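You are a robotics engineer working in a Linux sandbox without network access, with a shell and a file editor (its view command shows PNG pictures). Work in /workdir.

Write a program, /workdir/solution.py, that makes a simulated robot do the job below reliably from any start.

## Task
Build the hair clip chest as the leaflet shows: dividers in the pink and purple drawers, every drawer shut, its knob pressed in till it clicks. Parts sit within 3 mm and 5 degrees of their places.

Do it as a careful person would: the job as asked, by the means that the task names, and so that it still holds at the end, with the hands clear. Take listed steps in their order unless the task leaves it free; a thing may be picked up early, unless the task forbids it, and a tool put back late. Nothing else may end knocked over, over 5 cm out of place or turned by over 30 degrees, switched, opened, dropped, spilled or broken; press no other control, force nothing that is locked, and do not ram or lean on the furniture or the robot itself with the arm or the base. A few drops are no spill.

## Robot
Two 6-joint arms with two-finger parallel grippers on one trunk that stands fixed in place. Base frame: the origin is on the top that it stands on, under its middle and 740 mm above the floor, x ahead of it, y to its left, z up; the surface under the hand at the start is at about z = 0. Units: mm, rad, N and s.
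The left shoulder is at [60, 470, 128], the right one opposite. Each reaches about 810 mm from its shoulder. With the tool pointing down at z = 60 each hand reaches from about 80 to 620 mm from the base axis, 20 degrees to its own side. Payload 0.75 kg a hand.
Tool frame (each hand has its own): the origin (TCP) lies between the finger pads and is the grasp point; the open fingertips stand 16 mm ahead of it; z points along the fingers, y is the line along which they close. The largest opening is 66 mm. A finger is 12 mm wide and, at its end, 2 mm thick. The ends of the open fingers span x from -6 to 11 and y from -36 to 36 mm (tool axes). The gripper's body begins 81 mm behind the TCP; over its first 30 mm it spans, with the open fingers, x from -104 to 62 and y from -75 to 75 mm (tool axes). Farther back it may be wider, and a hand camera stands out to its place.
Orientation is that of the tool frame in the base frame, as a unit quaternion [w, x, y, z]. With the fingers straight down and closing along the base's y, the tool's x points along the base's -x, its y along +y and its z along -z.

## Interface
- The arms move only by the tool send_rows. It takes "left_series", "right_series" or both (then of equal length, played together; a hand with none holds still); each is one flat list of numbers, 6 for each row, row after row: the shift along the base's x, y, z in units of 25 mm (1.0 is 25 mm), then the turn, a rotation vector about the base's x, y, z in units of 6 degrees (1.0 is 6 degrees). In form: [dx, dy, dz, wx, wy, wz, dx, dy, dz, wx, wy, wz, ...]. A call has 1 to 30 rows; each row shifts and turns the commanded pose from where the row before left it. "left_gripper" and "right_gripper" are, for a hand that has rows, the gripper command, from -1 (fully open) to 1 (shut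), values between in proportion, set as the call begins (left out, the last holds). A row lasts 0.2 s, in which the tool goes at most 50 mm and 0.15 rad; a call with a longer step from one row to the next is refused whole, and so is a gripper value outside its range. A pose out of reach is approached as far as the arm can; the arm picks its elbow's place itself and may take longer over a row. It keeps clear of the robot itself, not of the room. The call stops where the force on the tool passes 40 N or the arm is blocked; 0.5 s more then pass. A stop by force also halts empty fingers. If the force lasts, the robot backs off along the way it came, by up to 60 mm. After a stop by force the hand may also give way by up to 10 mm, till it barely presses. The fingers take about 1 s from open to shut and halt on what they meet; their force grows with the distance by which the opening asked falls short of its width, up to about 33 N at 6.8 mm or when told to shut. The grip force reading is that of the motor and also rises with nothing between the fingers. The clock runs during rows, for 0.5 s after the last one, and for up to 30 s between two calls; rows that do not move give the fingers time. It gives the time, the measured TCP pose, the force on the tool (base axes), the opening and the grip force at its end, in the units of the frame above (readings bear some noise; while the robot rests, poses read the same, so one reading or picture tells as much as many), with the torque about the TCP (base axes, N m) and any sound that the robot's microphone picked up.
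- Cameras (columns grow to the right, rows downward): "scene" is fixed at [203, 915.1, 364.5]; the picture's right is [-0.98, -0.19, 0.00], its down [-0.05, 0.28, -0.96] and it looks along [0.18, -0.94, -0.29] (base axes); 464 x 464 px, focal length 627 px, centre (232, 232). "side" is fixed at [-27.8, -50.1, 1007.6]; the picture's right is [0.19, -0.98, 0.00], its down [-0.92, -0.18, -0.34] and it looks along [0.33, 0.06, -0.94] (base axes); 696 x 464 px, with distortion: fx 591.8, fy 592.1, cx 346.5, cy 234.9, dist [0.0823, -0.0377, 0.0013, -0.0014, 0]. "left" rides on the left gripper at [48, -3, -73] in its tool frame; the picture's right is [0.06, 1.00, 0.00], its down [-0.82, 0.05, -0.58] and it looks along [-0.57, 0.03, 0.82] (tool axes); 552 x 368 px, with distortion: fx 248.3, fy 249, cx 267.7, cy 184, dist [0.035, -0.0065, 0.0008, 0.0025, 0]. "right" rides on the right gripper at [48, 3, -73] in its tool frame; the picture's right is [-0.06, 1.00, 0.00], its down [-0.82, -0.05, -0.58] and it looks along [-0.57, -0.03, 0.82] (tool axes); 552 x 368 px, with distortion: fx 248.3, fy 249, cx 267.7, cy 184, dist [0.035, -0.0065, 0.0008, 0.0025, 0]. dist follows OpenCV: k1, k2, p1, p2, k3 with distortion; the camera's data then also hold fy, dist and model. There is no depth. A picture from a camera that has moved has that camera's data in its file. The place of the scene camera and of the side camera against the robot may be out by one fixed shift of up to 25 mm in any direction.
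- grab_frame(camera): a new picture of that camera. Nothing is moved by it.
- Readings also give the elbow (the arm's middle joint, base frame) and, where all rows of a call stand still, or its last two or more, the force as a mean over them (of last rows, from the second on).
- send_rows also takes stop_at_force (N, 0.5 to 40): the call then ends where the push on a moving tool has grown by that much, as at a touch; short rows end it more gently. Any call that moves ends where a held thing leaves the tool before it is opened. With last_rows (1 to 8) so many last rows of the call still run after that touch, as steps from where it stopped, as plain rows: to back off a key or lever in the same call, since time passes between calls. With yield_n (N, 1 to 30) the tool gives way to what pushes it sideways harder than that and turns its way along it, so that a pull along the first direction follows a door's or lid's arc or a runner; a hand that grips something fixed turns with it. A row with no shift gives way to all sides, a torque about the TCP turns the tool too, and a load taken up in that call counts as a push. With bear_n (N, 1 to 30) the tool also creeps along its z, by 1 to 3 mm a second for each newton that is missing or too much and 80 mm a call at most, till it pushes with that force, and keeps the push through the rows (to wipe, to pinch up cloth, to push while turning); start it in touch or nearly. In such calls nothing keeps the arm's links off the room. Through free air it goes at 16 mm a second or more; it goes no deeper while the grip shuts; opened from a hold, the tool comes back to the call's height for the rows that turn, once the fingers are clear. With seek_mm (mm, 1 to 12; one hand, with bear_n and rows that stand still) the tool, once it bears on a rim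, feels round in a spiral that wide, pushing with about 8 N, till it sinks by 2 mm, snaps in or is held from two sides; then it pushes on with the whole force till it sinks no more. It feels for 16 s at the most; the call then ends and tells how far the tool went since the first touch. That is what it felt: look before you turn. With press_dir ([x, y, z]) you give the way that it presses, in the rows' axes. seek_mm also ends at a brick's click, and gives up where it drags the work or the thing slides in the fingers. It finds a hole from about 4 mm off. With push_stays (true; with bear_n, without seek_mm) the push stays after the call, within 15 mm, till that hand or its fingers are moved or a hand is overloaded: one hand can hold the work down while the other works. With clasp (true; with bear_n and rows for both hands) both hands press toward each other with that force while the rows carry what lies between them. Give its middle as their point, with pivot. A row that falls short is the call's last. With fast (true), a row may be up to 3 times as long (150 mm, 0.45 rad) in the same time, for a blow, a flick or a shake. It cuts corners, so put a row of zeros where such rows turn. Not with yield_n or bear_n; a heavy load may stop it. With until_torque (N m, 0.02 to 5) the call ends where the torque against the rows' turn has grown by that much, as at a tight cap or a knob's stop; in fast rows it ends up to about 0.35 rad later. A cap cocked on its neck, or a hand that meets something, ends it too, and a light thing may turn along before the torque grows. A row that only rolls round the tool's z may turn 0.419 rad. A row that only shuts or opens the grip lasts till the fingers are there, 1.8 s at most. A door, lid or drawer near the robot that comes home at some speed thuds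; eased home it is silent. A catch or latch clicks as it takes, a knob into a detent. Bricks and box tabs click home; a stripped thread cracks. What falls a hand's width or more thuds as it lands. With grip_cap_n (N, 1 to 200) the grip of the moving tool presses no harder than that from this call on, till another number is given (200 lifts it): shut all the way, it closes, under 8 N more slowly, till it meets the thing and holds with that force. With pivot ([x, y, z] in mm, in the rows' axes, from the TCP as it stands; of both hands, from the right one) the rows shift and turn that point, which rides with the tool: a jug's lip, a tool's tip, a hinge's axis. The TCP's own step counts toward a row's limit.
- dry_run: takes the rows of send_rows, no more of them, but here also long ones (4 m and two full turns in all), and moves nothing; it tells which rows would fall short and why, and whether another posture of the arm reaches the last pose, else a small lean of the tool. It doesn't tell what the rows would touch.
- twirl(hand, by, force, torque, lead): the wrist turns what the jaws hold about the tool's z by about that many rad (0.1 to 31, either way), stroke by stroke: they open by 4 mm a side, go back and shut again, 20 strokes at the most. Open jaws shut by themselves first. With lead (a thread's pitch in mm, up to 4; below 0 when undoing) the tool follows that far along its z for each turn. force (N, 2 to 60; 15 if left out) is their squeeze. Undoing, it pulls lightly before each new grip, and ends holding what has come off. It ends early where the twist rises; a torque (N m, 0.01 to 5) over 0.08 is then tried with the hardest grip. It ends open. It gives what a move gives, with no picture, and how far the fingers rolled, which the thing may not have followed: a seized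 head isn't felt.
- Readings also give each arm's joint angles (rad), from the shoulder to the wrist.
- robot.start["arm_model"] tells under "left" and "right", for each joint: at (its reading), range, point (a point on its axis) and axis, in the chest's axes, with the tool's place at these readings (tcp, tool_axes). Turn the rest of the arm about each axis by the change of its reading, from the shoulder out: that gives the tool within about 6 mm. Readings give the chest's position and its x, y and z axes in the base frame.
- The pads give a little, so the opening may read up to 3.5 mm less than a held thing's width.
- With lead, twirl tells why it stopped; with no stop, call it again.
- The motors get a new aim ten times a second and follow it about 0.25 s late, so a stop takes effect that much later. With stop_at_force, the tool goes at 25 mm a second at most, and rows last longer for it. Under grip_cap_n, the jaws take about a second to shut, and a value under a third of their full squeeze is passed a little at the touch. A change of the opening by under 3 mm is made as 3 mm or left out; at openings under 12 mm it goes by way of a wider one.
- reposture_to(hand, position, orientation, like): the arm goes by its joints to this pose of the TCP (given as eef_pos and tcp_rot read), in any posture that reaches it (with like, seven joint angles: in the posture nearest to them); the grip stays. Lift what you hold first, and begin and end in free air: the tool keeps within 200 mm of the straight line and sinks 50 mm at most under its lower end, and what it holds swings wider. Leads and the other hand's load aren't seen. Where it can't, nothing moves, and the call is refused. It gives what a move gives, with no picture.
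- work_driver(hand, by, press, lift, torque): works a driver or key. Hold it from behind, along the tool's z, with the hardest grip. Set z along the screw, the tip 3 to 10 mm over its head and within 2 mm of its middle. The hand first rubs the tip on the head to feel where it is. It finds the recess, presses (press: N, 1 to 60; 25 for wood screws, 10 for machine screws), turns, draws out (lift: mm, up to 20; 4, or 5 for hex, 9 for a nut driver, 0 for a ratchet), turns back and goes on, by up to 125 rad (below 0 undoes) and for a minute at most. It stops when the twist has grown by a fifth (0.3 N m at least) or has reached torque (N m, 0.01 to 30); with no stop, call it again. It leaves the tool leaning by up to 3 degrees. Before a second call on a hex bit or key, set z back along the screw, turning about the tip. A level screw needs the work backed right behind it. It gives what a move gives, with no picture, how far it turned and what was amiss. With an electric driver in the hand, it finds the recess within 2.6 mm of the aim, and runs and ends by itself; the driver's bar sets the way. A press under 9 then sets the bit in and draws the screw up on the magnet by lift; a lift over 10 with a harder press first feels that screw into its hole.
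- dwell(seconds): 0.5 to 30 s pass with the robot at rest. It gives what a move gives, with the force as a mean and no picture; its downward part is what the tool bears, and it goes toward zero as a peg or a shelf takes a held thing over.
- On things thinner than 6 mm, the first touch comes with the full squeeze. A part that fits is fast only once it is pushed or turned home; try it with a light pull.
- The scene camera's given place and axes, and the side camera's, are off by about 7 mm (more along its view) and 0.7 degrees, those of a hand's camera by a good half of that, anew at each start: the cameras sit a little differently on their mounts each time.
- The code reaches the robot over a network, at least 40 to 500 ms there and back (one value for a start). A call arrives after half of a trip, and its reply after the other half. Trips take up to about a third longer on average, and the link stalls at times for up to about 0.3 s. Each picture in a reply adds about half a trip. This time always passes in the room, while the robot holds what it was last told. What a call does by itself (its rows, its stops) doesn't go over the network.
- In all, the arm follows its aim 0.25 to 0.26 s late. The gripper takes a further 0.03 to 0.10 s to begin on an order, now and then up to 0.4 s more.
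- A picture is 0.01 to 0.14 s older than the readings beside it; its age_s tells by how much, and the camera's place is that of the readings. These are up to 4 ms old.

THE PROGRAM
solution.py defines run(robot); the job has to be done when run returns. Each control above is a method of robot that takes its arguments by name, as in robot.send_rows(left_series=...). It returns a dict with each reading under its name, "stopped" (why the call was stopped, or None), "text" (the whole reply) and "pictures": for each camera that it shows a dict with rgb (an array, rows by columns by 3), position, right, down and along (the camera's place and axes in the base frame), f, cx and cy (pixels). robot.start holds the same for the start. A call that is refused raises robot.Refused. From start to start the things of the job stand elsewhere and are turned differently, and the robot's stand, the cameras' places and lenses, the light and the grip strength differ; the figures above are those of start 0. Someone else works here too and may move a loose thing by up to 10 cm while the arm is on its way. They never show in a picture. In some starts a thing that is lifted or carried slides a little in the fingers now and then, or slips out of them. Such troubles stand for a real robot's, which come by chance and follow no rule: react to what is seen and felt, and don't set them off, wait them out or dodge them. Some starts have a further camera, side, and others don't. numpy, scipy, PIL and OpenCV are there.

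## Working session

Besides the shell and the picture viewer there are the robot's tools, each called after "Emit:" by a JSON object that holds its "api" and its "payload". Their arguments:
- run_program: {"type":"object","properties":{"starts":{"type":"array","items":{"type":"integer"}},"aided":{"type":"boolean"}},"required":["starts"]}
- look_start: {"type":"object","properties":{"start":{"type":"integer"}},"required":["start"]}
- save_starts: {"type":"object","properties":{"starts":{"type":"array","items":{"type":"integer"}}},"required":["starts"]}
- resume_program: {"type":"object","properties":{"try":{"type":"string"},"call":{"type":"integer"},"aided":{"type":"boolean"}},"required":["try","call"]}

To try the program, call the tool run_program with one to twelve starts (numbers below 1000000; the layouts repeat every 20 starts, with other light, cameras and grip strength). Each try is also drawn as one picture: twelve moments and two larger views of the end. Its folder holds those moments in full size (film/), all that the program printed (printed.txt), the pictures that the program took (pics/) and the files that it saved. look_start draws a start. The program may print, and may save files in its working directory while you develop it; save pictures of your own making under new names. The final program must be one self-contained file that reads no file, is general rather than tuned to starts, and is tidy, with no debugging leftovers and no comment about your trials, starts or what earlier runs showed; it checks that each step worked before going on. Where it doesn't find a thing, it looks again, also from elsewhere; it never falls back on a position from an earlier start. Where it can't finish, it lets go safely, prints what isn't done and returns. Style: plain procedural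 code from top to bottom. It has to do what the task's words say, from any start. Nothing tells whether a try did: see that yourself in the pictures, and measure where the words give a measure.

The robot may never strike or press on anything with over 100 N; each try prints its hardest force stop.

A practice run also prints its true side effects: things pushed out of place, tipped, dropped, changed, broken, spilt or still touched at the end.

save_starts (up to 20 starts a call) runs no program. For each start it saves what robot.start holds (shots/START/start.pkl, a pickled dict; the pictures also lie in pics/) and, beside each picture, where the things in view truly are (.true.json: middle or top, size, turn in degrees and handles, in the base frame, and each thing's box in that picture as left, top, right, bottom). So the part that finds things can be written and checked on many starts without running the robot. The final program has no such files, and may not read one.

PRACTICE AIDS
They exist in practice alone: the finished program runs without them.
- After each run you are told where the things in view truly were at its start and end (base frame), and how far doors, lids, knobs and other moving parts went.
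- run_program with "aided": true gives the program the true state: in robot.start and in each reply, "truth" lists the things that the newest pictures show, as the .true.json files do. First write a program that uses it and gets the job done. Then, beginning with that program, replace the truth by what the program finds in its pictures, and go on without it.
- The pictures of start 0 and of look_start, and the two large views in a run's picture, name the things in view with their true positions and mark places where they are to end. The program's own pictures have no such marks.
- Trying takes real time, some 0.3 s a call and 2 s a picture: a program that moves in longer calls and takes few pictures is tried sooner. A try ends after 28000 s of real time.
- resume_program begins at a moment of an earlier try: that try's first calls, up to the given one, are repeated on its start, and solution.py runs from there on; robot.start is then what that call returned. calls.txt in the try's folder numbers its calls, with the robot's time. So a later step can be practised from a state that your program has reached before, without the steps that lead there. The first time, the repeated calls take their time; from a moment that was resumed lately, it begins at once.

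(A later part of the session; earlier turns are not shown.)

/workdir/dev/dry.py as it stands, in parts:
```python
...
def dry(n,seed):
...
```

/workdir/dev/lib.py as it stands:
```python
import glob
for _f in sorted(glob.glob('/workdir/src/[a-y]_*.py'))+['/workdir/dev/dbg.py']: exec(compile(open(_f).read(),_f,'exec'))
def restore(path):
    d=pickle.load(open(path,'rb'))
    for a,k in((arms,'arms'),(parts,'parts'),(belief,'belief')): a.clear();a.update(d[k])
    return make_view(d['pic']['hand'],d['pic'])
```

```bash
cd /workdir && cat src/g_steps.py
```

```text
# ---------------------------------------------------------------- the steps of the leaflet

def chest_spot():
    """Where both arms reach the chest, clear of the trays on either side, and the middle of the lane between those."""
    y = where("base")[1, 3]
    edges = np.array([corner[1] for name in known() if name != "base" for corner in bounds(parts[name]["kind"], where(name))])
    right, left = edges[edges < y].max(initial=y - 200), edges[edges > y].min(initial=y + 200)
    y = min(max(0, right + 115), left - 133)
    return shift(346 + 0.22 * min(y, 0), y) @ spin(Z, -90 + 0.28 * min(y, 0)), (left + right) / 2


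def base_route(hand, G, share):
    """The base's poses on the way to its spot. It makes a share of its turn in the lane, the way that the wrist can."""
    start, (spot, lane) = where("base"), chest_spot()
    ends = [solve(hand, T @ G) for T in (start, spot)]
    turn = 0.0
    if share == 1 and ends[0] is not None and ends[1] is not None:
        turn = np.degrees(ends[0][5] - ends[1][5]) * jacobian(hand, ends[0])[1][5, 5]
    turn = share * (turn + wrap(heading(spot) - heading(start) - turn))
    stops = [(lane, f) for f in (0, 1 / 3, 2 / 3, 1)] + [(spot[1, 3], 1)]
    return [start, shift(z=6) @ start] + [shift(spot[0, 3], y, start[2, 3] + 6) @ spin(Z, heading(start) + turn * f) for y, f in stops]


def plan_base():
    """The hand, the grasp and the share of the turn that take the base toward its spot with least strain."""
    plans = []
    for G, cost in grasps((0, 0, PLINTH + STOREY - 16), (90, -90), (0, 15, -15, 25, -25, 35, -35)):
        for hand in arms if not cramped(where("base") @ G, "base") else ():
            for share in (1, 0.5, 0):
                route = base_route(hand, G, share)
                poses = [T @ G for T in route] + [route[0] @ G @ shift(z=-65), shift(z=70) @ route[-1] @ G]
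                plans.append((cost + 3 * (1 - share) + strain(hand, *poses) / 3, hand, G, share))
    best = min(plans, key=lambda plan: plan[0], default=[np.inf])
    if best[0] == np.inf:
        raise Trouble("the base is out of reach")
    return best[1:]


def slide_base(robot, hand, G, share):
    """Takes the base by its middle wall and leads it just over the table."""
    make_way(robot, hand)
    pick(robot, hand, "base", G, 34)
    route = base_route(hand, inverse(parts["base"]["pose"]), share)
    table = route[0][2, 3]
    try:
        press(robot, hand, *[holding("base", T) for T in route], pace=12)
        beyond = pose(np.clip(route[-1][:3, 3] - where("base")[:3, 3], -15, 15) * (X + Y)) @ route[-1]
        press(robot, hand, holding("base", route[-1]), holding("base", beyond), pace=5)
        press(robot, hand, holding("base", beyond), shift(z=table - where("base")[2, 3]) @ tool(hand), pace=5)
        log('  base', offset("base", route[-1]), share, hand)
    finally:
        put("base", shift(*where("base")[:2, 3], table) @ spin(Z, heading(where("base"))),
            sigmas(np.array([3, 3, 1]), np.array([0.3, 0.3, 2])))
        set_grip(robot, hand, 40)
        move(robot, hand, shift(z=70) @ tool(hand))
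    set_grip(robot, hand, 66)
    must_see(robot, hand, "base")


def place_base(robot):
    """Brings the base to where both arms reach it, with its front toward the robot."""
    if not loose("base"):
        survey(robot, (265, 150, 380), "base")
    if not loose("base"):
        raise Trouble("the base is not to be seen")
    hand = plan_base()[0]
    find(robot, hand, "base")
    view = look_down(robot, other_hand(hand), where("base")[:3, 3] - 40 * X, 230, (0, 15, 30, 45))
    if view:
        sight(view, "base")
    for _ in range(3):
        spot = chest_spot()[0]
        slide_base(robot, *plan_base())
        log('  base end', offset("base", spot), where("base")[:3, 3], heading(where("base")))
        if norm(offset("base", spot)) < 14 and abs(wrap(heading(where("base")) - heading(spot))) < 8:
            break
    else:
        raise Trouble("the base does not follow")
    parts["base"]["built"] = True
    # The plinth tells the base from a tier, but its edges are too soft for fine work.
    edges = shape("base")["edges"]
    shape("base")["edges"] = edges[edges[:, 2] > PLINTH + 0.1]


def drawer_place(storey, side):
    """A shut drawer's pose in the axes of its storey."""
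    return shift(31.5 * side, -2.0, 3.5 + PLINTH * (storey == "base"))


def put_drawer(robot, colour, storey, side):
    """Slides a drawer in as far as the fingers let it go."""
    hand, rear = "right", (0, 47, 10)

    def at(out, up=0.0):
        return where(storey) @ drawer_place(storey, side) @ shift(0, -out, up)

    name = fetch(robot, hand, colour, grasps((0, -34, 18), (90,), (0, 10, -10, 20)), (0,), 66, at(110), at(30))
    travel(robot, hand, holding(name, at(125, 20)))
    must_see(robot, hand, name, storey)
    arms[hand]["way_out"] = [holding(name, at(105, 3))]
    move(robot, hand, holding(name, at(105, 3)), holding(name, at(99, 2.5)), pace=8)
    work_in(robot, hand, name, lambda: at(95, 2.5), Y, [storey, name], point=rear)
    press(robot, hand, *[holding(name, at(out, up)) for out, up in ((90, 2.5), (80, 2), (30, 2), (28, -0.5))], pace=5)
    log('  slid', offset(name, at(28), rear), turn_of(inverse(at(0)) @ where(name)) * 57.3)
    out = -offset(name, at(0))[1]
    if out > 38:
        raise Trouble(name + " sticks")
    set_grip(robot, hand, 66)
    attach(name, storey, drawer_place(storey, side) @ shift(y=-out), sigmas(np.array([0.4, 2, 0.3]), 0.4))
    arms[hand]["way_out"] = []
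    return name


def shut_drawer(robot, name, storey, side):
    """Pushes the drawer home with the fingertips."""
    hand = "right"
    tip = shift(0, -47, 17) @ spin(Z, 90) @ spin(Y, -25) @ DOWN @ shift(2.3, 0, -15.5)

    def at(out, up=0.0):
        return where(storey) @ drawer_place(storey, side) @ shift(0, -out, up)

    sight_all(robot, hand, storey, name)
    out = -offset(name, at(0))[1]
    move(robot, hand, shift(z=30) @ tool(hand), at(out + 12, 32) @ tip, at(out + 8) @ tip, pace=10)
    set_grip(robot, hand, 24)
    press(robot, hand, at(out + 8) @ tip, at(min(out, 8)) @ tip, at(-2.5) @ tip, at(-2.5) @ tip, pace=4)
    log('  home', step_to(at(0) @ tip, tool(hand)))
    attach(name, storey, drawer_place(storey, side), sigmas(np.array([0.4, 1.5, 0.3]), 0.3))
    above = [(tip @ spin(Y, 25 - lean), lean / 100) for lean in (0, 12, 25)]
    move(robot, hand, at(15) @ tip, at(15, 60) @ easiest(hand, above, at(15, 30))[0], pace=12)
    set_grip(robot, hand, 66)
    must_see(robot, hand, storey, name)
    log('  end', offset(name, at(0)), turn_of(inverse(at(0)) @ where(name)) * 57.3)
    if offset(name, at(0))[1] < -2:
        raise Trouble(name + " is not shut")


def put_divider(robot, drawer, storey):
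    """Leads a divider between the drawer's ribs and lets it slide down."""
    hand = "left"

    def at(z, forward=0):
        return where(drawer) @ shift(0, DIVIDER_PLACE[1, 3] - forward, z)

    name = fetch(robot, hand, "divider", grasps((0, 0, 25), (90,), (0, 10, 20, 30, 40)), (0, 180), 62, at(12))
    travel(robot, hand, holding(name, at(52, 36)))
    must_see(robot, hand, storey, drawer, name)
    arms[hand]["way_out"] = [holding(name, at(48))]
    move(robot, hand, holding(name, at(48)), holding(name, at(38)), pace=6)
    work_in(robot, hand, name, lambda: at(DRAWER_HEIGHT), -Z, [storey, drawer, name], push=4.5)
    work_in(robot, hand, name, lambda: at(RIB_HEIGHT), -Z, [storey, drawer, name], depth=3)
    press(robot, hand, *[holding(name, at(z)) for z in (21.5, 17)])
    sight_all(robot, hand, storey, drawer, name)
    log('  in', offset(name, at(0)))
    if abs(offset(name, at(0))[1]) > 4:
        raise Trouble(name + " has missed its slot")
    set_grip(robot, hand, 62)
    attach(name, drawer, DIVIDER_PLACE, sigmas(np.array([0.7, 0.7, 3]), 1))
    arms[hand]["way_out"] = []
    return name


def divider_rise(robot, name, drawer, storey):
    """How high the divider stands over the drawer's floor, as seen from above; infinite if it does not show."""
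    view = look(robot, "left")
    sight(view, storey)
    sight(view, drawer)
    attach(name, drawer, DIVIDER_PLACE, sigmas(np.array([0.2, 0.2, 4]), 0.7))
    seen = sight(view, name, (0,))
    log('  end', seen, offset(name, where(drawer) @ DIVIDER_PLACE), turn_of(inverse(where(drawer)) @ where(name)) * 57.3)
    return offset(name, where(drawer) @ DIVIDER_PLACE)[2] if seen else np.inf


def seat_divider(robot, name, drawer, storey):
    """Checks that the divider stands on the drawer's floor, and presses it down if not."""
    hand = "left"
    above = shift(z=where(drawer)[2, 3] + 71 - tool(hand)[2, 3]) @ tool(hand)
    move(robot, hand, above, pace=8)
    if divider_rise(robot, name, drawer, storey) > 2:
        tip = above.copy()
        tip[:3, 3] = carry(where(drawer) @ DIVIDER_PLACE, (0, 0, 28)) - tip[:3, :3] @ (3, 0, 15.5)
        set_grip(robot, hand, 16)
        move(robot, hand, shift(z=20) @ tip, pace=8)
        press(robot, hand, shift(z=20) @ tip, shift(z=-5) @ tip, pace=3)
        touch = tool(hand)[2, 3] - tip[2, 3]
        log('  touch', touch)
        move(robot, hand, above, pace=8)
        set_grip(robot, hand, 62)
        if divider_rise(robot, name, drawer, storey) > 3 and touch > 5.5:
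            raise Trouble(name + " does not stand in its slot")
    attach(name, drawer, DIVIDER_PLACE, sigmas(0.4, 0.7))


def seat_on(storey):
    """The pose of the tier or top that sits on the storey, in the storey's axes."""
    return shift(z=STOREY + PLINTH * (storey == "base"))


def watch_seam(robot, storey):
    """Brings the right hand's camera to where it sees the storey's front and side, and what comes down on it."""
    hand, seat = "right", where(storey) @ seat_on(storey)
    stands = [seat @ shift(z=5) @ spin(Z, 180 - bearing) @ spin(Y, -60) @ DOWN @ pose(-PAD) @ shift(18, 0, -170)
              for bearing in (55, 48, 62, 69, 76, 41)]
    stand = stands[int(np.argmin([strain(hand, T, T @ shift(z=-50)) + 0.03 * k for k, T in enumerate(stands)]))]
    set_grip(robot, hand, 66)
    travel(robot, hand, stand @ shift(z=-50))
    arms[hand]["way_out"] = [stand @ shift(z=-50)]
    move(robot, hand, stand)
    must_see(robot, hand, storey)


def gap_under(name, storey):
    """How high the highest corner of a tier or the top stands over its seat."""
    return max(offset(name, where(storey) @ seat_on(storey), (x, y, 0))[2] for x in (-64, 64) for y in (-46, 46))


def put_on(robot, kind, storey):
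    """Presses a tier or the top onto the pegs of the storey below, while the other hand's camera watches."""
    hand = "left"

    def at(z):
        return where(storey) @ seat_on(storey) @ shift(z=z)

    if kind == "tier":
        name = fetch(robot, hand, kind, grasps((0, 0, STOREY - 14), (90,), (0, 10, 20, 30, 40)), (0,), 30, at(0))
    else:
        name = fetch(robot, hand, kind, grasps((0, 0, 30), (180,), (-20, -30, -40)), (0, 180), 30, at(0))
    watch_seam(robot, storey)
    travel(robot, hand, holding(name, at(30)))
    must_see(robot, hand, name)
    must_see(robot, "right", storey, name)
    arms[hand]["way_out"] = [holding(name, at(22))]
    move(robot, hand, holding(name, at(22)), holding(name, at(11)), pace=6)
    work_in(robot, hand, name, lambda: at(6), -Z, [storey, name], eye="right", push=3, depth=3, force=14)
    bear(robot, hand, arms[hand]["q"], -8 * Z, -18 * Z)
    bear(robot, hand, arms[hand]["q"], -18 * Z, -2 * Z)
    sight_all(robot, "right", storey, name)
    log('  home', offset(name, at(0)), turn_of(inverse(at(0)) @ where(name)) * 57.3, gap_under(name, storey))
    if gap_under(name, storey) > 2.5:
        raise Trouble(name + " does not go down")
    set_grip(robot, hand, 30)
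    attach(name, storey, seat_on(storey), sigmas(0.3, 0.25))
    arms[hand]["way_out"] = []
    return name


def check_on(robot, name, storey):
    """Lifts the hand away and checks that the tier or the top stays on the storey."""
    move(robot, "left", shift(z=where(name)[2, 3] + 90 - tool("left")[2, 3]) @ tool("left"), pace=10)
    must_see(robot, "right", storey, name)
    log('  end', offset(name, where(storey) @ seat_on(storey)), gap_under(name, storey))
    if gap_under(name, storey) > 2.5:
        raise Trouble(name + " does not sit on " + storey)
    move(robot, "right", tool("right") @ shift(z=-50))
    arms["right"]["way_out"] = []


def hold_down(robot):
    """Sets the right hand's fingertips on the front of the top and leans on it, so that the chest stands firm."""
    hand = "right"

    def at(z):
        return where("top") @ shift(0, -24, 10 + z) @ spin(Z, 90) @ spin(X, 25) @ spin(Y, 15) @ DOWN @ shift(2.3, 0, -15.5)

    make_way(robot, hand)
    set_grip(robot, hand, 66)
    travel(robot, hand, at(45))
    must_see(robot, hand, "top")
    set_grip(robot, hand, 0)
    move(robot, hand, at(6), pace=8)
    press(robot, hand, at(6), at(-3))
    push = -20 * Z - 3 * where("top")[:3, 1]
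    reply = bear(robot, hand, arms[hand]["q"], push / 6, push)
    arms[hand]["leaning"] = push
    log('  held', step_to(at(0), tool(hand)), reply["right_ft_force"])


def hole(drawer, out):
    """The pose of a knob whose pin's tip is so far before the drawer's hole."""
    return where(drawer) @ shift(0, -47 - out, HOLE_HEIGHT) @ spin(X, 90) @ spin(Z, -70) @ shift(z=-0.7)


def ajar(drawer, storey):
    """How far the drawer stands out of its shut place."""
    return max(0.0, -offset(drawer, where(storey))[1] - 1.5)


def clicked():
    return any("snap" in sound or "click" in sound for sound in sounds)


def press_knob(robot, name, drawer, storey):
    """Leads the pin into the hole and presses ever harder till it clicks. A drawer that is ajar shuts on the way."""
    hand = "left"
    sounds.clear()
    for side_step in SIDE_STEPS:
        sight_all(robot, hand, storey, drawer, name)
        along, out = line_up(robot, hand, name, hole(drawer, 0), -Z, side_step), ajar(drawer, storey)
        press(robot, hand, tool(hand), along(out + 1.5))
        inward, q, force = -hole(drawer, 0)[:3, 2], arms[hand]["q"], 0
        loosen([drawer], sigmas(np.array([0, 0.5 + out / 4, 0]), 0))
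        parts[drawer]["pose"] = where(drawer) @ shift(y=out)
        while not clicked():
            depth = -offset(name, hole(drawer, 0))[2]
            log('  push', force, offset(name, hole(drawer, 0)), out)
            if force > 28 or depth > 11 or (force > 7 and depth < 2.2):
                break
            q = readings_for(hand, line(hand, true_joints(hand), [along(out + np.clip(depth + 1, 0, 5.5))], 50)[-1])
            bear(robot, hand, q, force * inward, (force + 4) * inward)
            force += 4
        log('  pushed', force, offset(name, hole(drawer, 0)))
        bear(robot, hand, q, force * inward, inward)
        if clicked():
            return
        press(robot, hand, tool(hand), along(out - 4.5), pace=3)
    raise Trouble(name + " does not click")


def put_knob(robot, drawer, storey):
    """Brings a knob before the drawer from the side, presses it in and lets go."""
    hand = "left"

    def beside():
        return pose(where(storey)[:3, 0] * -(135 + offset(drawer, where(storey))[0])) @ hole(drawer, 18)

    if arms["right"]["leaning"] is None and not held(hand):
        hold_down(robot)
    name = fetch(robot, hand, "knob", grasps((0, 0, 16), (0,), (45, 52)), range(0, 360, 30), 30, hole(drawer, 0))
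    if arms["right"]["leaning"] is None:
        hold_down(robot)
    travel(robot, hand, holding(name, beside()))
    arms[hand]["way_out"] = [holding(name, hole(drawer, 18)), holding(name, beside())]
    move(robot, hand, holding(name, hole(drawer, 18)))
    if drawer in sight_all(robot, hand, storey, drawer, name):
        raise Trouble(drawer + " is not where it was")
    move(robot, hand, holding(name, hole(drawer, 5)), pace=6)
    press_knob(robot, name, drawer, storey)
    set_grip(robot, hand, 30)
    attach(name, drawer, inverse(where(drawer)) @ hole(drawer, -4.9), sigmas(0.5, 1))
    back = tool(hand) @ shift(z=-28)
    arms[hand]["way_out"] = [back, pose(beside()[:3, 3] - hole(drawer, 18)[:3, 3]) @ back]
    return name


def check_knob(robot, name, drawer, storey):
    """Draws the hand back, and pushes on the knob once more if its drawer has crept out."""
    hand = "left"
    if not arms[hand]["way_out"]:
        return
    back, aside = arms[hand]["way_out"]
    move(robot, hand, back, pace=10)
    loosen([drawer, name], sigmas(np.array([0, 1.5, 0]), 0))
    seen = sight_all(robot, hand, storey, name)
    out = ajar(drawer, storey)
    log('  end', seen, offset(name, where(storey)), out)
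    if out > 1.5:
        tip = tool(hand)
        tip[:3, 3] = carry(where(name), (0, 0, 20.2)) - tip[:3, :3] @ (6, 0, 15.5)
        near, home = (pose(where(name)[:3, 2] * reach) @ tip for reach in (5, -out - 3))
        set_grip(robot, hand, 0)
        move(robot, hand, near, pace=8)
        press(robot, hand, near, home, near, back, pace=4)
    move(robot, hand, aside)
    arms[hand]["way_out"] = []


# ---------------------------------------------------------------- the job

def attempt(robot, step, *arguments):
    """Carries a step out, trying again after trouble."""
    for tries_left in (4, 3, 2, 1, 0):
        try:
            return step(robot, *arguments)
        except (Trouble, robot.Refused) as trouble:
            print("Trouble:", trouble)
            log('TROUBLE', trouble)
            recover(robot, afresh=tries_left in (3, 1))
            if not tries_left:
                raise


def build(robot, to_do):
    """Goes through the leaflet, striking each finished stage off the list."""
    attempt(robot, survey, (265,))
    attempt(robot, place_base)
    storey, drawers = "base", []
    for colour in DRAWERS:
        pair = []
        for side in (-1, 1):
            pair.append(attempt(robot, put_drawer, colour, storey, side))
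            attempt(robot, shut_drawer, pair[-1], storey, side)
        to_do.pop(0)
        if colour != "green":
            for drawer in pair:
                attempt(robot, seat_divider, attempt(robot, put_divider, drawer, storey), drawer, storey)
            to_do.pop(0)
        drawers += [(drawer, storey) for drawer in reversed(pair)]
        below, storey = storey, attempt(robot, put_on, "top" if colour == "pink" else "tier", storey)
        attempt(robot, check_on, storey, below)
        to_do.pop(0)
    for drawer, storey in drawers:
        attempt(robot, check_knob, attempt(robot, put_knob, drawer, storey), drawer, storey)
    to_do.pop(0)


def clear_hands(robot):
    for hand in arms:
        if held(hand):
            set_down(robot, hand)
    for hand in arms:
        park(robot, hand)


def run(robot):
    for state in (arms, parts, belief, shapes, sounds):
        state.clear()
    set_up_arms(robot.start)
    set_up_filter(robot.start)
    to_do = ["purple drawers", "their dividers", "first tier", "green drawers", "second tier", "pink drawers",
             "their dividers", "top", "knobs"]
    try:
        for hand in arms:
            take_command(robot, hand)
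        build(robot, to_do)
    except (Trouble, robot.Refused):
        print("Not done:", ", ".join(to_do))
    try:
        attempt(robot, clear_hands)
    except (Trouble, robot.Refused):
        print("The hands could not be cleared.")
```

```bash
cd /workdir && cat dev/dry.py dev/dry.sh dev/x3.py dev/mk.sh dev/dbg.py dev/brief.py; ls runs | tail -20
```

```text
exec(open('/workdir/dev/lib.py').read())
import json,traceback,collections
log=lambda *a:None
TRUE=[];WORST={};STEP=['']
def load(n):
    s=pickle.load(open('/workdir/shots/%d/start.pkl'%n,'rb'));T={}
    for f in glob.glob('/workdir/shots/%d/pics/*.true.json'%n):
        for t in json.load(open(f))['things']:
            k=kind_of(t['name']) if 'tray' not in t['name'] and 'rack' not in t['name'] and 'leaflet' not in t['name'] else None
            if 'knob' in t['name'] and k: k='knob'
            if k: T[(k,tuple(t['centre']))]=t
    out=[]
    for (k,c),t in T.items():
        P=shift(c[0],c[1],t['foot_top_z'][0])@spin(Z,t['yaw'])
        if k=='knob' and t['foot_top_z'][1]-t['foot_top_z'][0]<17: P=shift(c[0],c[1],0)@spin(Z,t['yaw'])@shift(10,0,0)@RESTS['knob'][1]
        out.append((k,P))
    ks=[P for k,P in out if k=='knob'];top=[P for k,P in out if k=='top'][0]
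    out=[o for o in out if o[0]!='knob']+[('knob',shift(top[0,3]-179+dx,top[1,3]+2+dy,6)) for dx in(0,40) for dy in(-40,0,40)]
    return s,out
def worst(key,v):
    if v<WORST.get(key,(1e9,))[0]: WORST[key]=(round(float(v),2),STEP[0])
def drive(robot,hand,path,origin=None):
    arm=arms[hand];L=arm['limits'];other='left' if hand=='right' else 'right'
    ob=carry(tool(other),np.r_[BODY,[[0,0,0]]])
    for q in path:
        worst('limit',min((q-L[:,0]).min(),(L[:,1]-q).min()));worst('elbow',q[2])
        T,ax,pl=chain(hand,q);p=carry(T,BODY);low=p[p[:,2]<120]
        if len(low): worst('pole',np.linalg.norm(low[:,:2],axis=1).min())
        worst('wall',pl[2][1]+505)
        tt=chain(hand,q+joint_error(hand,q))[0];p=carry(tt,BODY)
        worst('hands',np.linalg.norm(p[:,None]-ob,axis=2).min());worst('table',p[:,2].min())
    arm['q']=path[-1];arm['command']=chain(hand,path[-1])[0]
settle=lambda robot,hand,goal,*a:move(robot,hand,goal)
def bear(robot,hand,q,a,b):
    if hand=='left' and norm(b)>10: sounds.append('snap')
    return collections.defaultdict(int)
def set_grip(robot,hand,w): arms[hand]['width']=w
gap_under=lambda *a:0
grip_holds=lambda *a:True
take_command=lambda *a:None
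look=lambda robot,hand:dict(hand=hand)
sight=lambda *a:True
share_in_view=lambda v,n:0
def take_stock(v): discover(v,list(COUNTS))
def discover(v,kinds):
    for k,P in TRUE:
        if k not in kinds: continue
        used=[p for p in parts.values() if p['kind']==k and not p['lost'] and norm(p.get('origin',p['pose'])[:3,3]-P[:3,3])<5]
        free=[n for n in parts if parts[n]['kind']==k and parts[n]['lost']]
        if not used and free: put(free[0],P,sigmas(1,1));parts[free[0]]['racked']=False
PLANS=[];_sb=slide_base
def slide_base(r,h,G,sh): PLANS.append((h[0],sh));_sb(r,h,G,sh)
def attempt(robot,step,*a):
    STEP[0]='%s%s'%(step.__name__,list(a));return step(robot,*a)
def dry(n,seed):
    s,TRUE[:]=load(n);WORST.clear();PLANS.clear()
    for st in(arms,parts,belief,shapes): st.clear()
    set_up_arms(s);set_up_filter(s);rng=np.random.default_rng(seed)
    for a in arms.values(): a['offset']=rng.normal(0,.025,6)
    rack=[P for k,P in TRUE if k=='knob']
    res='ok'
    try: build(None,list(range(9)));clear_hands(None)
    except Trouble as e: res='FAIL %s %s @%s'%(STEP[0],e,[f.name+':%d'%f.lineno for f in traceback.extract_tb(e.__traceback__)][-4:-1])
    b=where('base');print(n,seed,res,'(%d %d %d)'%(b[0,3],b[1,3],heading(b)),PLANS,{k:v for k,v in WORST.items() if v[0]<dict(limit=.05,elbow=.3,pole=66,wall=5,hands=30,table=12)[k]},flush=True)
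if __name__=='__main__':
    for n in eval(sys.argv[1]):
        for seed in eval(sys.argv[2]): dry(n,seed*20+n)
cd /workdir; export OMP_NUM_THREADS=1 OPENBLAS_NUM_THREADS=1
(python3 dev/dry.py "range(10)" "$1" > v/d1.txt &  python3 dev/dry.py "range(10,20)" "$1" > v/d2.txt; wait); cat v/d1.txt v/d2.txt | cut -c1-230
RESUME=('029_start10',27)
UNTIL=None
class Halt(BaseException): pass
_attempt,_run,_take=attempt,run,take_command
DONE=[];STEP=[0]
def attempt(robot,step,*a):
    k=STEP[0];STEP[0]+=1
    if k<len(DONE): return DONE[k]
    r=_attempt(robot,step,*a);DONE.append(r)
    log('== %d %s %s at call %d t=%.0f cpu=%.0f'%(k,step.__name__,r,robot.n,robot.t,time.process_time()))
    pickle.dump(dict(arms=arms,parts=parts,belief=belief,n=robot.n,done=DONE),open('cp_%d.pk'%k,'wb'))
    if k==UNTIL: raise Halt
    return r
def run(robot):
    try:
        if robot.start['t']>1:
            path='/workdir/runs/%s/cp_%d.pk'%RESUME
            robot=resume(robot,path);DONE.extend(pickle.load(open(path,'rb'))['done'])
            try: build(robot,list(range(9)))
            except (Trouble,robot.Refused) as e: print('Not done',e)
            attempt(robot,clear_hands)
        else: _run(Proxy(robot))
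    except Halt: pass
#!/bin/bash
cd /workdir; cat src/[a-y]_*.py dev/dbg.py dev/$1.py > solution.py; python3 -m py_compile solution.py
import pickle,time,sys
np.set_printoptions(precision=2,suppress=True,linewidth=200)
def bright(a):
    a=a.astype(float); return np.clip(255*(a/np.percentile(a,99.5))**0.8,0,255).astype(np.uint8)
def draw(view,fits,k=1.5,mask=True):
    im=cv2.resize(bright(view['rgb'][:,:,::-1]),None,fx=k,fy=k,interpolation=cv2.INTER_CUBIC)
    if mask:
        for c in cv2.findContours((~view['free']).astype(np.uint8),cv2.RETR_LIST,cv2.CHAIN_APPROX_SIMPLE)[0]: cv2.polylines(im,[(c*k).astype(np.int32)],True,(255,255,0))
    for f in fits:
        if not f: continue
        for u,m in zip(f['pixels'],f['matched']): cv2.circle(im,tuple(np.round(((u+.5)*k-.5)*8).astype(int)),8,(0,255,0) if m>.4 else (0,0,255),-1,cv2.LINE_AA,3)
        cv2.putText(im,'%s %.2f'%(f['kind'][:3],f['quality']),tuple((f['pixels'].mean(0)*k-(30,0)).astype(int)),0,.45,(255,0,0),1,cv2.LINE_AA)
    return im
def sheet(ims,cols=2,path='/workdir/v/a.jpg'):
    ims=list(ims)+[ims[0]*0]*(-len(ims)%cols);cv2.imwrite(path,np.vstack([np.hstack(ims[i:i+cols]) for i in range(0,len(ims),cols)]))
def kind_of(n):
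    for k in('base','tier','top','divider','purple','green','pink','knob'):
        if k in n: return k
def truth_pose(t): return shift(t['centre'][0],t['centre'][1],t['foot_top_z'][0])@spin(Z,t['yaw'])
def reset(s):
    arms.clear();parts.clear();belief.clear();set_up_arms(s);set_up_filter(s)

LOGF=[]
def log(*a):
    if not LOGF: LOGF.append(open('out.txt','w'))
    print(*a,file=LOGF[0],flush=True)
def snap(view,fits,name):
    cv2.imwrite(name+'.jpg',draw(view,fits))
def keep(view,name):
    pickle.dump(dict(pic={k:view[k] for k in('rgb','f','fy','cx','cy','dist','hand')},arms=arms,parts=parts,belief=belief),open(name+'.pkl','wb'))
def see_all(robot,h,name,kinds=('base','tier','purple','green','pink')):
    v=look(robot,h);F=[];msg=''
    share=lambda n:in_view(v,carry(expect(h,n)[0],shape(parts[n]['kind'])['edges'][:,:3])).mean()
    for n in sorted(parts,key=lambda n:-share(n)):
        T=expect(h,n)[0]
        if share(n)<.35 or T[2,3]>380 or parts[n]['kind'] not in kinds: continue
        f=measure(v,n);F.append(f)
        if f:
            msg+=' %s %.2f (%.1f)'%(n,f['quality'],norm(carry(f['pose'],(0,0,20))-carry(T,(0,0,20))))
            if f['quality']>.6: absorb(h,n,f)
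    log(name,h,msg);snap(v,F,name);keep(v,name);return v
def from_truth(s):
    c={}
    for t in sorted(s['truth'],key=lambda t:(round(t['centre'][0]/60),t['centre'][1])):
        k=kind_of(t['name']);c[k]=c.get(k,0)+1
        put(k+('' if k in('base','top') else str(c[k])),truth_pose(t),sigmas(np.array([7,7,.5]),np.array([.2,.2,2])),k)
NOTE=dict(view=None,fits={},n=0,save=True)
def note(view,name,slack,fit):
    if view is not NOTE['view']:
        NOTE.update(view=view,fits={},n=getattr(NOTE.get('robot'),'n',NOTE['n']+1))
        if NOTE['save']: keep(view,'%04d'%NOTE['n'])
    NOTE['fits'][name]=fit
    h=view['hand']
    log('    [%d %s] %s s%g'%(NOTE['n'],h[0],name,slack),'none' if not fit else 'q%.2f n%d chi%.0f'%(fit['quality'],fit['support'],surprise(h,name,fit)),step_to(expect(h,name)[0],fit['pose'])*[1,1,1,57,57,57] if fit else '')
    if NOTE['save']: cv2.imwrite('%04d.jpg'%NOTE['n'],draw(view,NOTE['fits'].values()))
class Proxy:
    def __init__(s,r,n=0): s.r=r;s.n=n;s.start=r.start;s.Refused=r.Refused;NOTE['robot']=s;s.last=r.start;s.t=0
    def __getattr__(s,k):
        def f(**a):
            s.n+=1;x=getattr(s.r,k)(**a);s.last=x;s.t=x.get('t',s.t)
            if x.get('truth'): s.truth=x['truth']
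            if x['stopped']: log('  STOP',s.n,x['stopped'])
            for l in x['text'].split('\n'):
                if l and k!='grab_frame' and not l.startswith(('t:','left_','right_','chest ','left joints allow','right joints allow','stops so far','stopped in')): log('  TEXT',s.n,l)
            return x
        return f
def checkpoint(robot,tag):
    log('== %s at call %d t=%.0f cpu=%.0f'%(tag,robot.n,robot.t,time.process_time()))
    pickle.dump(dict(arms=arms,parts=parts,belief=belief,n=robot.n),open('cp_%s.pk'%tag,'wb'))
def resume(robot,path):
    d=pickle.load(open(path,'rb'))
    for a,k in((arms,'arms'),(parts,'parts'),(belief,'belief')): a.clear();a.update(d[k])
    return Proxy(robot,d['n'])
import sys,re,glob
d=glob.glob('/workdir/runs/%s*'%sys.argv[1])[0]
on=len(sys.argv)<3;line=''
for l in open(d+'/out.txt'):
    l=l.rstrip()
    if not on: on=l.startswith('== '+sys.argv[2]);continue
    if 'settle' in l: continue
    m=re.match(r'\s+\[(\d+) (.)\] ([\w ]+?) s(-?\d+) (none|q([\d.]+) n(\d+) chi(\d+))',l)
    if m:
        t=' %s%s:%s'%(m[3][:3]+m[3][-1]*m[3][-1].isdigit(),'' if m[4]=='0' else '/'+m[4],'-' if m[5]=='none' else m[6][1:]+('' if int(m[8])<15 else '!'+m[8]))
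        if not line.startswith(' ['+m[1]+']'):
            if line: print(line)
            line=' ['+m[1]+']'
        line+=t
    else:
        if line: print(line);line=''
        print(re.sub(r' +',' ',l)[:220])
        if len(sys.argv)>3 and l.startswith('== '+sys.argv[3]): break
print(line)
029_start10
029_start17
029_start9
030_start17
031_start17
032_start17
033_start17
034_start10
035_start21
035_start22
035_start23
035_start31
035_start34
035_start37
036_start21
036_start22
036_start23
036_start31
036_start34
036_start37
```

```bash
cd /workdir && python3 - <<'E'
s=open('dev/dry.py').read()
s=s.replace("gap_under=lambda *a:0","gap_under=lambda *a:0\najar=lambda *a:0\nclicked=lambda:True")
open('dev/dry.py','w').write(s)
E
bash dev/dry.sh "[0]"
```

```text
0 0 ok (346 0 -90) [('r', 1)] {'hands': (18.62, "check_knob['knob 3', 'pink 2', 'tier 2']"), 'table': (3.55, "put_knob['purple 2', 'base']")}
1 1 ok (346 2 -89) [('l', 1)] {'hands': (18.62, "check_knob['knob 3', 'pink 2', 'tier 2']"), 'table': (3.55, "put_knob['purple 2', 'base']")}
2 2 ok (346 0 -90) [('l', 1)] {'hands': (18.62, "check_knob['knob 3', 'pink 2', 'tier 2']"), 'table': (3.55, "put_knob['purple 2', 'base']")}
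3 3 ok (346 2 -90) [('l', 1)] {'hands': (18.62, "check_knob['knob 3', 'pink 2', 'tier 2']"), 'table': (3.55, "put_knob['purple 2', 'base']")}
4 4 ok (346 0 -90) [('l', 1)] {'wall': (0.3, "put_drawer['pink', 'tier 2', -1]"), 'hands': (18.62, "check_knob['knob 3', 'pink 2', 'tier 2']"), 'table': (3.55, "put_knob['purple 2', 'base']")}
5 5 ok (346 0 -89) [('l', 1)] {'hands': (18.62, "check_knob['knob 3', 'pink 2', 'tier 2']"), 'table': (3.55, "put_knob['purple 2', 'base']")}
6 6 ok (346 0 -89) [('l', 1)] {'hands': (18.62, "check_knob['knob 3', 'pink 2', 'tier 2']"), 'table': (3.55, "put_knob['purple 2', 'base']")}
7 7 ok (346 0 -89) [('l', 1)] {'hands': (18.62, "check_knob['knob 3', 'pink 2', 'tier 2']"), 'table': (3.55, "put_knob['purple 2', 'base']")}
8 8 ok (346 0 -89) [('l', 1)] {'hands': (18.62, "check_knob['knob 3', 'pink 2', 'tier 2']"), 'table': (3.55, "put_knob['purple 2', 'base']")}
9 9 ok (346 0 -90) [('l', 1)] {'wall': (-4.65, "put_drawer['pink', 'tier 2', -1]"), 'hands': (18.62, "check_knob['knob 3', 'pink 2', 'tier 2']"), 'table': (3.55, "put_knob['purple 2', 'base']")}
10 10 ok (329 -72 -110) [('r', 1)] {'hands': (18.62, "check_knob['knob 3', 'pink 2', 'tier 2']"), 'table': (3.55, "put_knob['purple 2', 'base']")}
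11 11 ok (346 0 -90) [('l', 1)] {'wall': (-14.58, "put_drawer['pink', 'tier 2', -1]"), 'hands': (18.62, "check_knob['knob 6', 'pink 2', 'tier 2']"), 'table': (3.55, "put_knob['purple 2', 'base']")}
12 12 ok (346 0 -90) [('l', 1)] {'hands': (18.62, "check_knob['knob 3', 'pink 2', 'tier 2']"), 'table': (3.55, "put_knob['purple 2', 'base']")}
13 13 ok (346 0 -90) [('l', 1)] {'wall': (3.61, "put_drawer['pink', 'tier 2', -1]"), 'hands': (18.62, "check_knob['knob 3', 'pink 2', 'tier 2']"), 'table': (3.55, "put_knob['purple 2', 'base']")}
14 14 ok (340 -23 -96) [('l', 1)] {'hands': (18.62, "check_knob['knob 3', 'pink 2', 'tier 2']"), 'table': (3.55, "put_knob['purple 2', 'base']")}
15 15 ok (346 0 -90) [('l', 1)] {'hands': (18.62, "check_knob['knob 3', 'pink 2', 'tier 2']"), 'table': (3.55, "put_knob['purple 2', 'base']")}
16 16 ok (346 0 -90) [('l', 1)] {'hands': (18.62, "check_knob['knob 3', 'pink 2', 'tier 2']"), 'table': (3.55, "put_knob['purple 2', 'base']")}
17 17 ok (329 -72 -110) [('r', 1)] {'hands': (18.62, "check_knob['knob 3', 'pink 2', 'tier 2']"), 'table': (3.55, "put_knob['purple 2', 'base']")}
18 18 ok (346 0 -90) [('l', 1)] {'wall': (-1.55, "put_drawer['pink', 'tier 2', -1]"), 'hands': (18.62, "check_knob['knob 3', 'pink 2', 'tier 2']"), 'table': (3.55, "put_knob['purple 2', 'base']")}
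19 19 ok (346 0 -90) [('l', 1)] {'hands': (18.62, "check_knob['knob 3', 'pink 2', 'tier 2']"), 'table': (3.55, "put_knob['purple 2', 'base']")}
```

```bash
cd /workdir && dev/mk.sh x3 && wc -l solution.py && du -sh runs && df -h . | tail -1
```

```text
1904 solution.py
3.7G	runs
/dev/vda        252G  5.4G   76G   7% /
```

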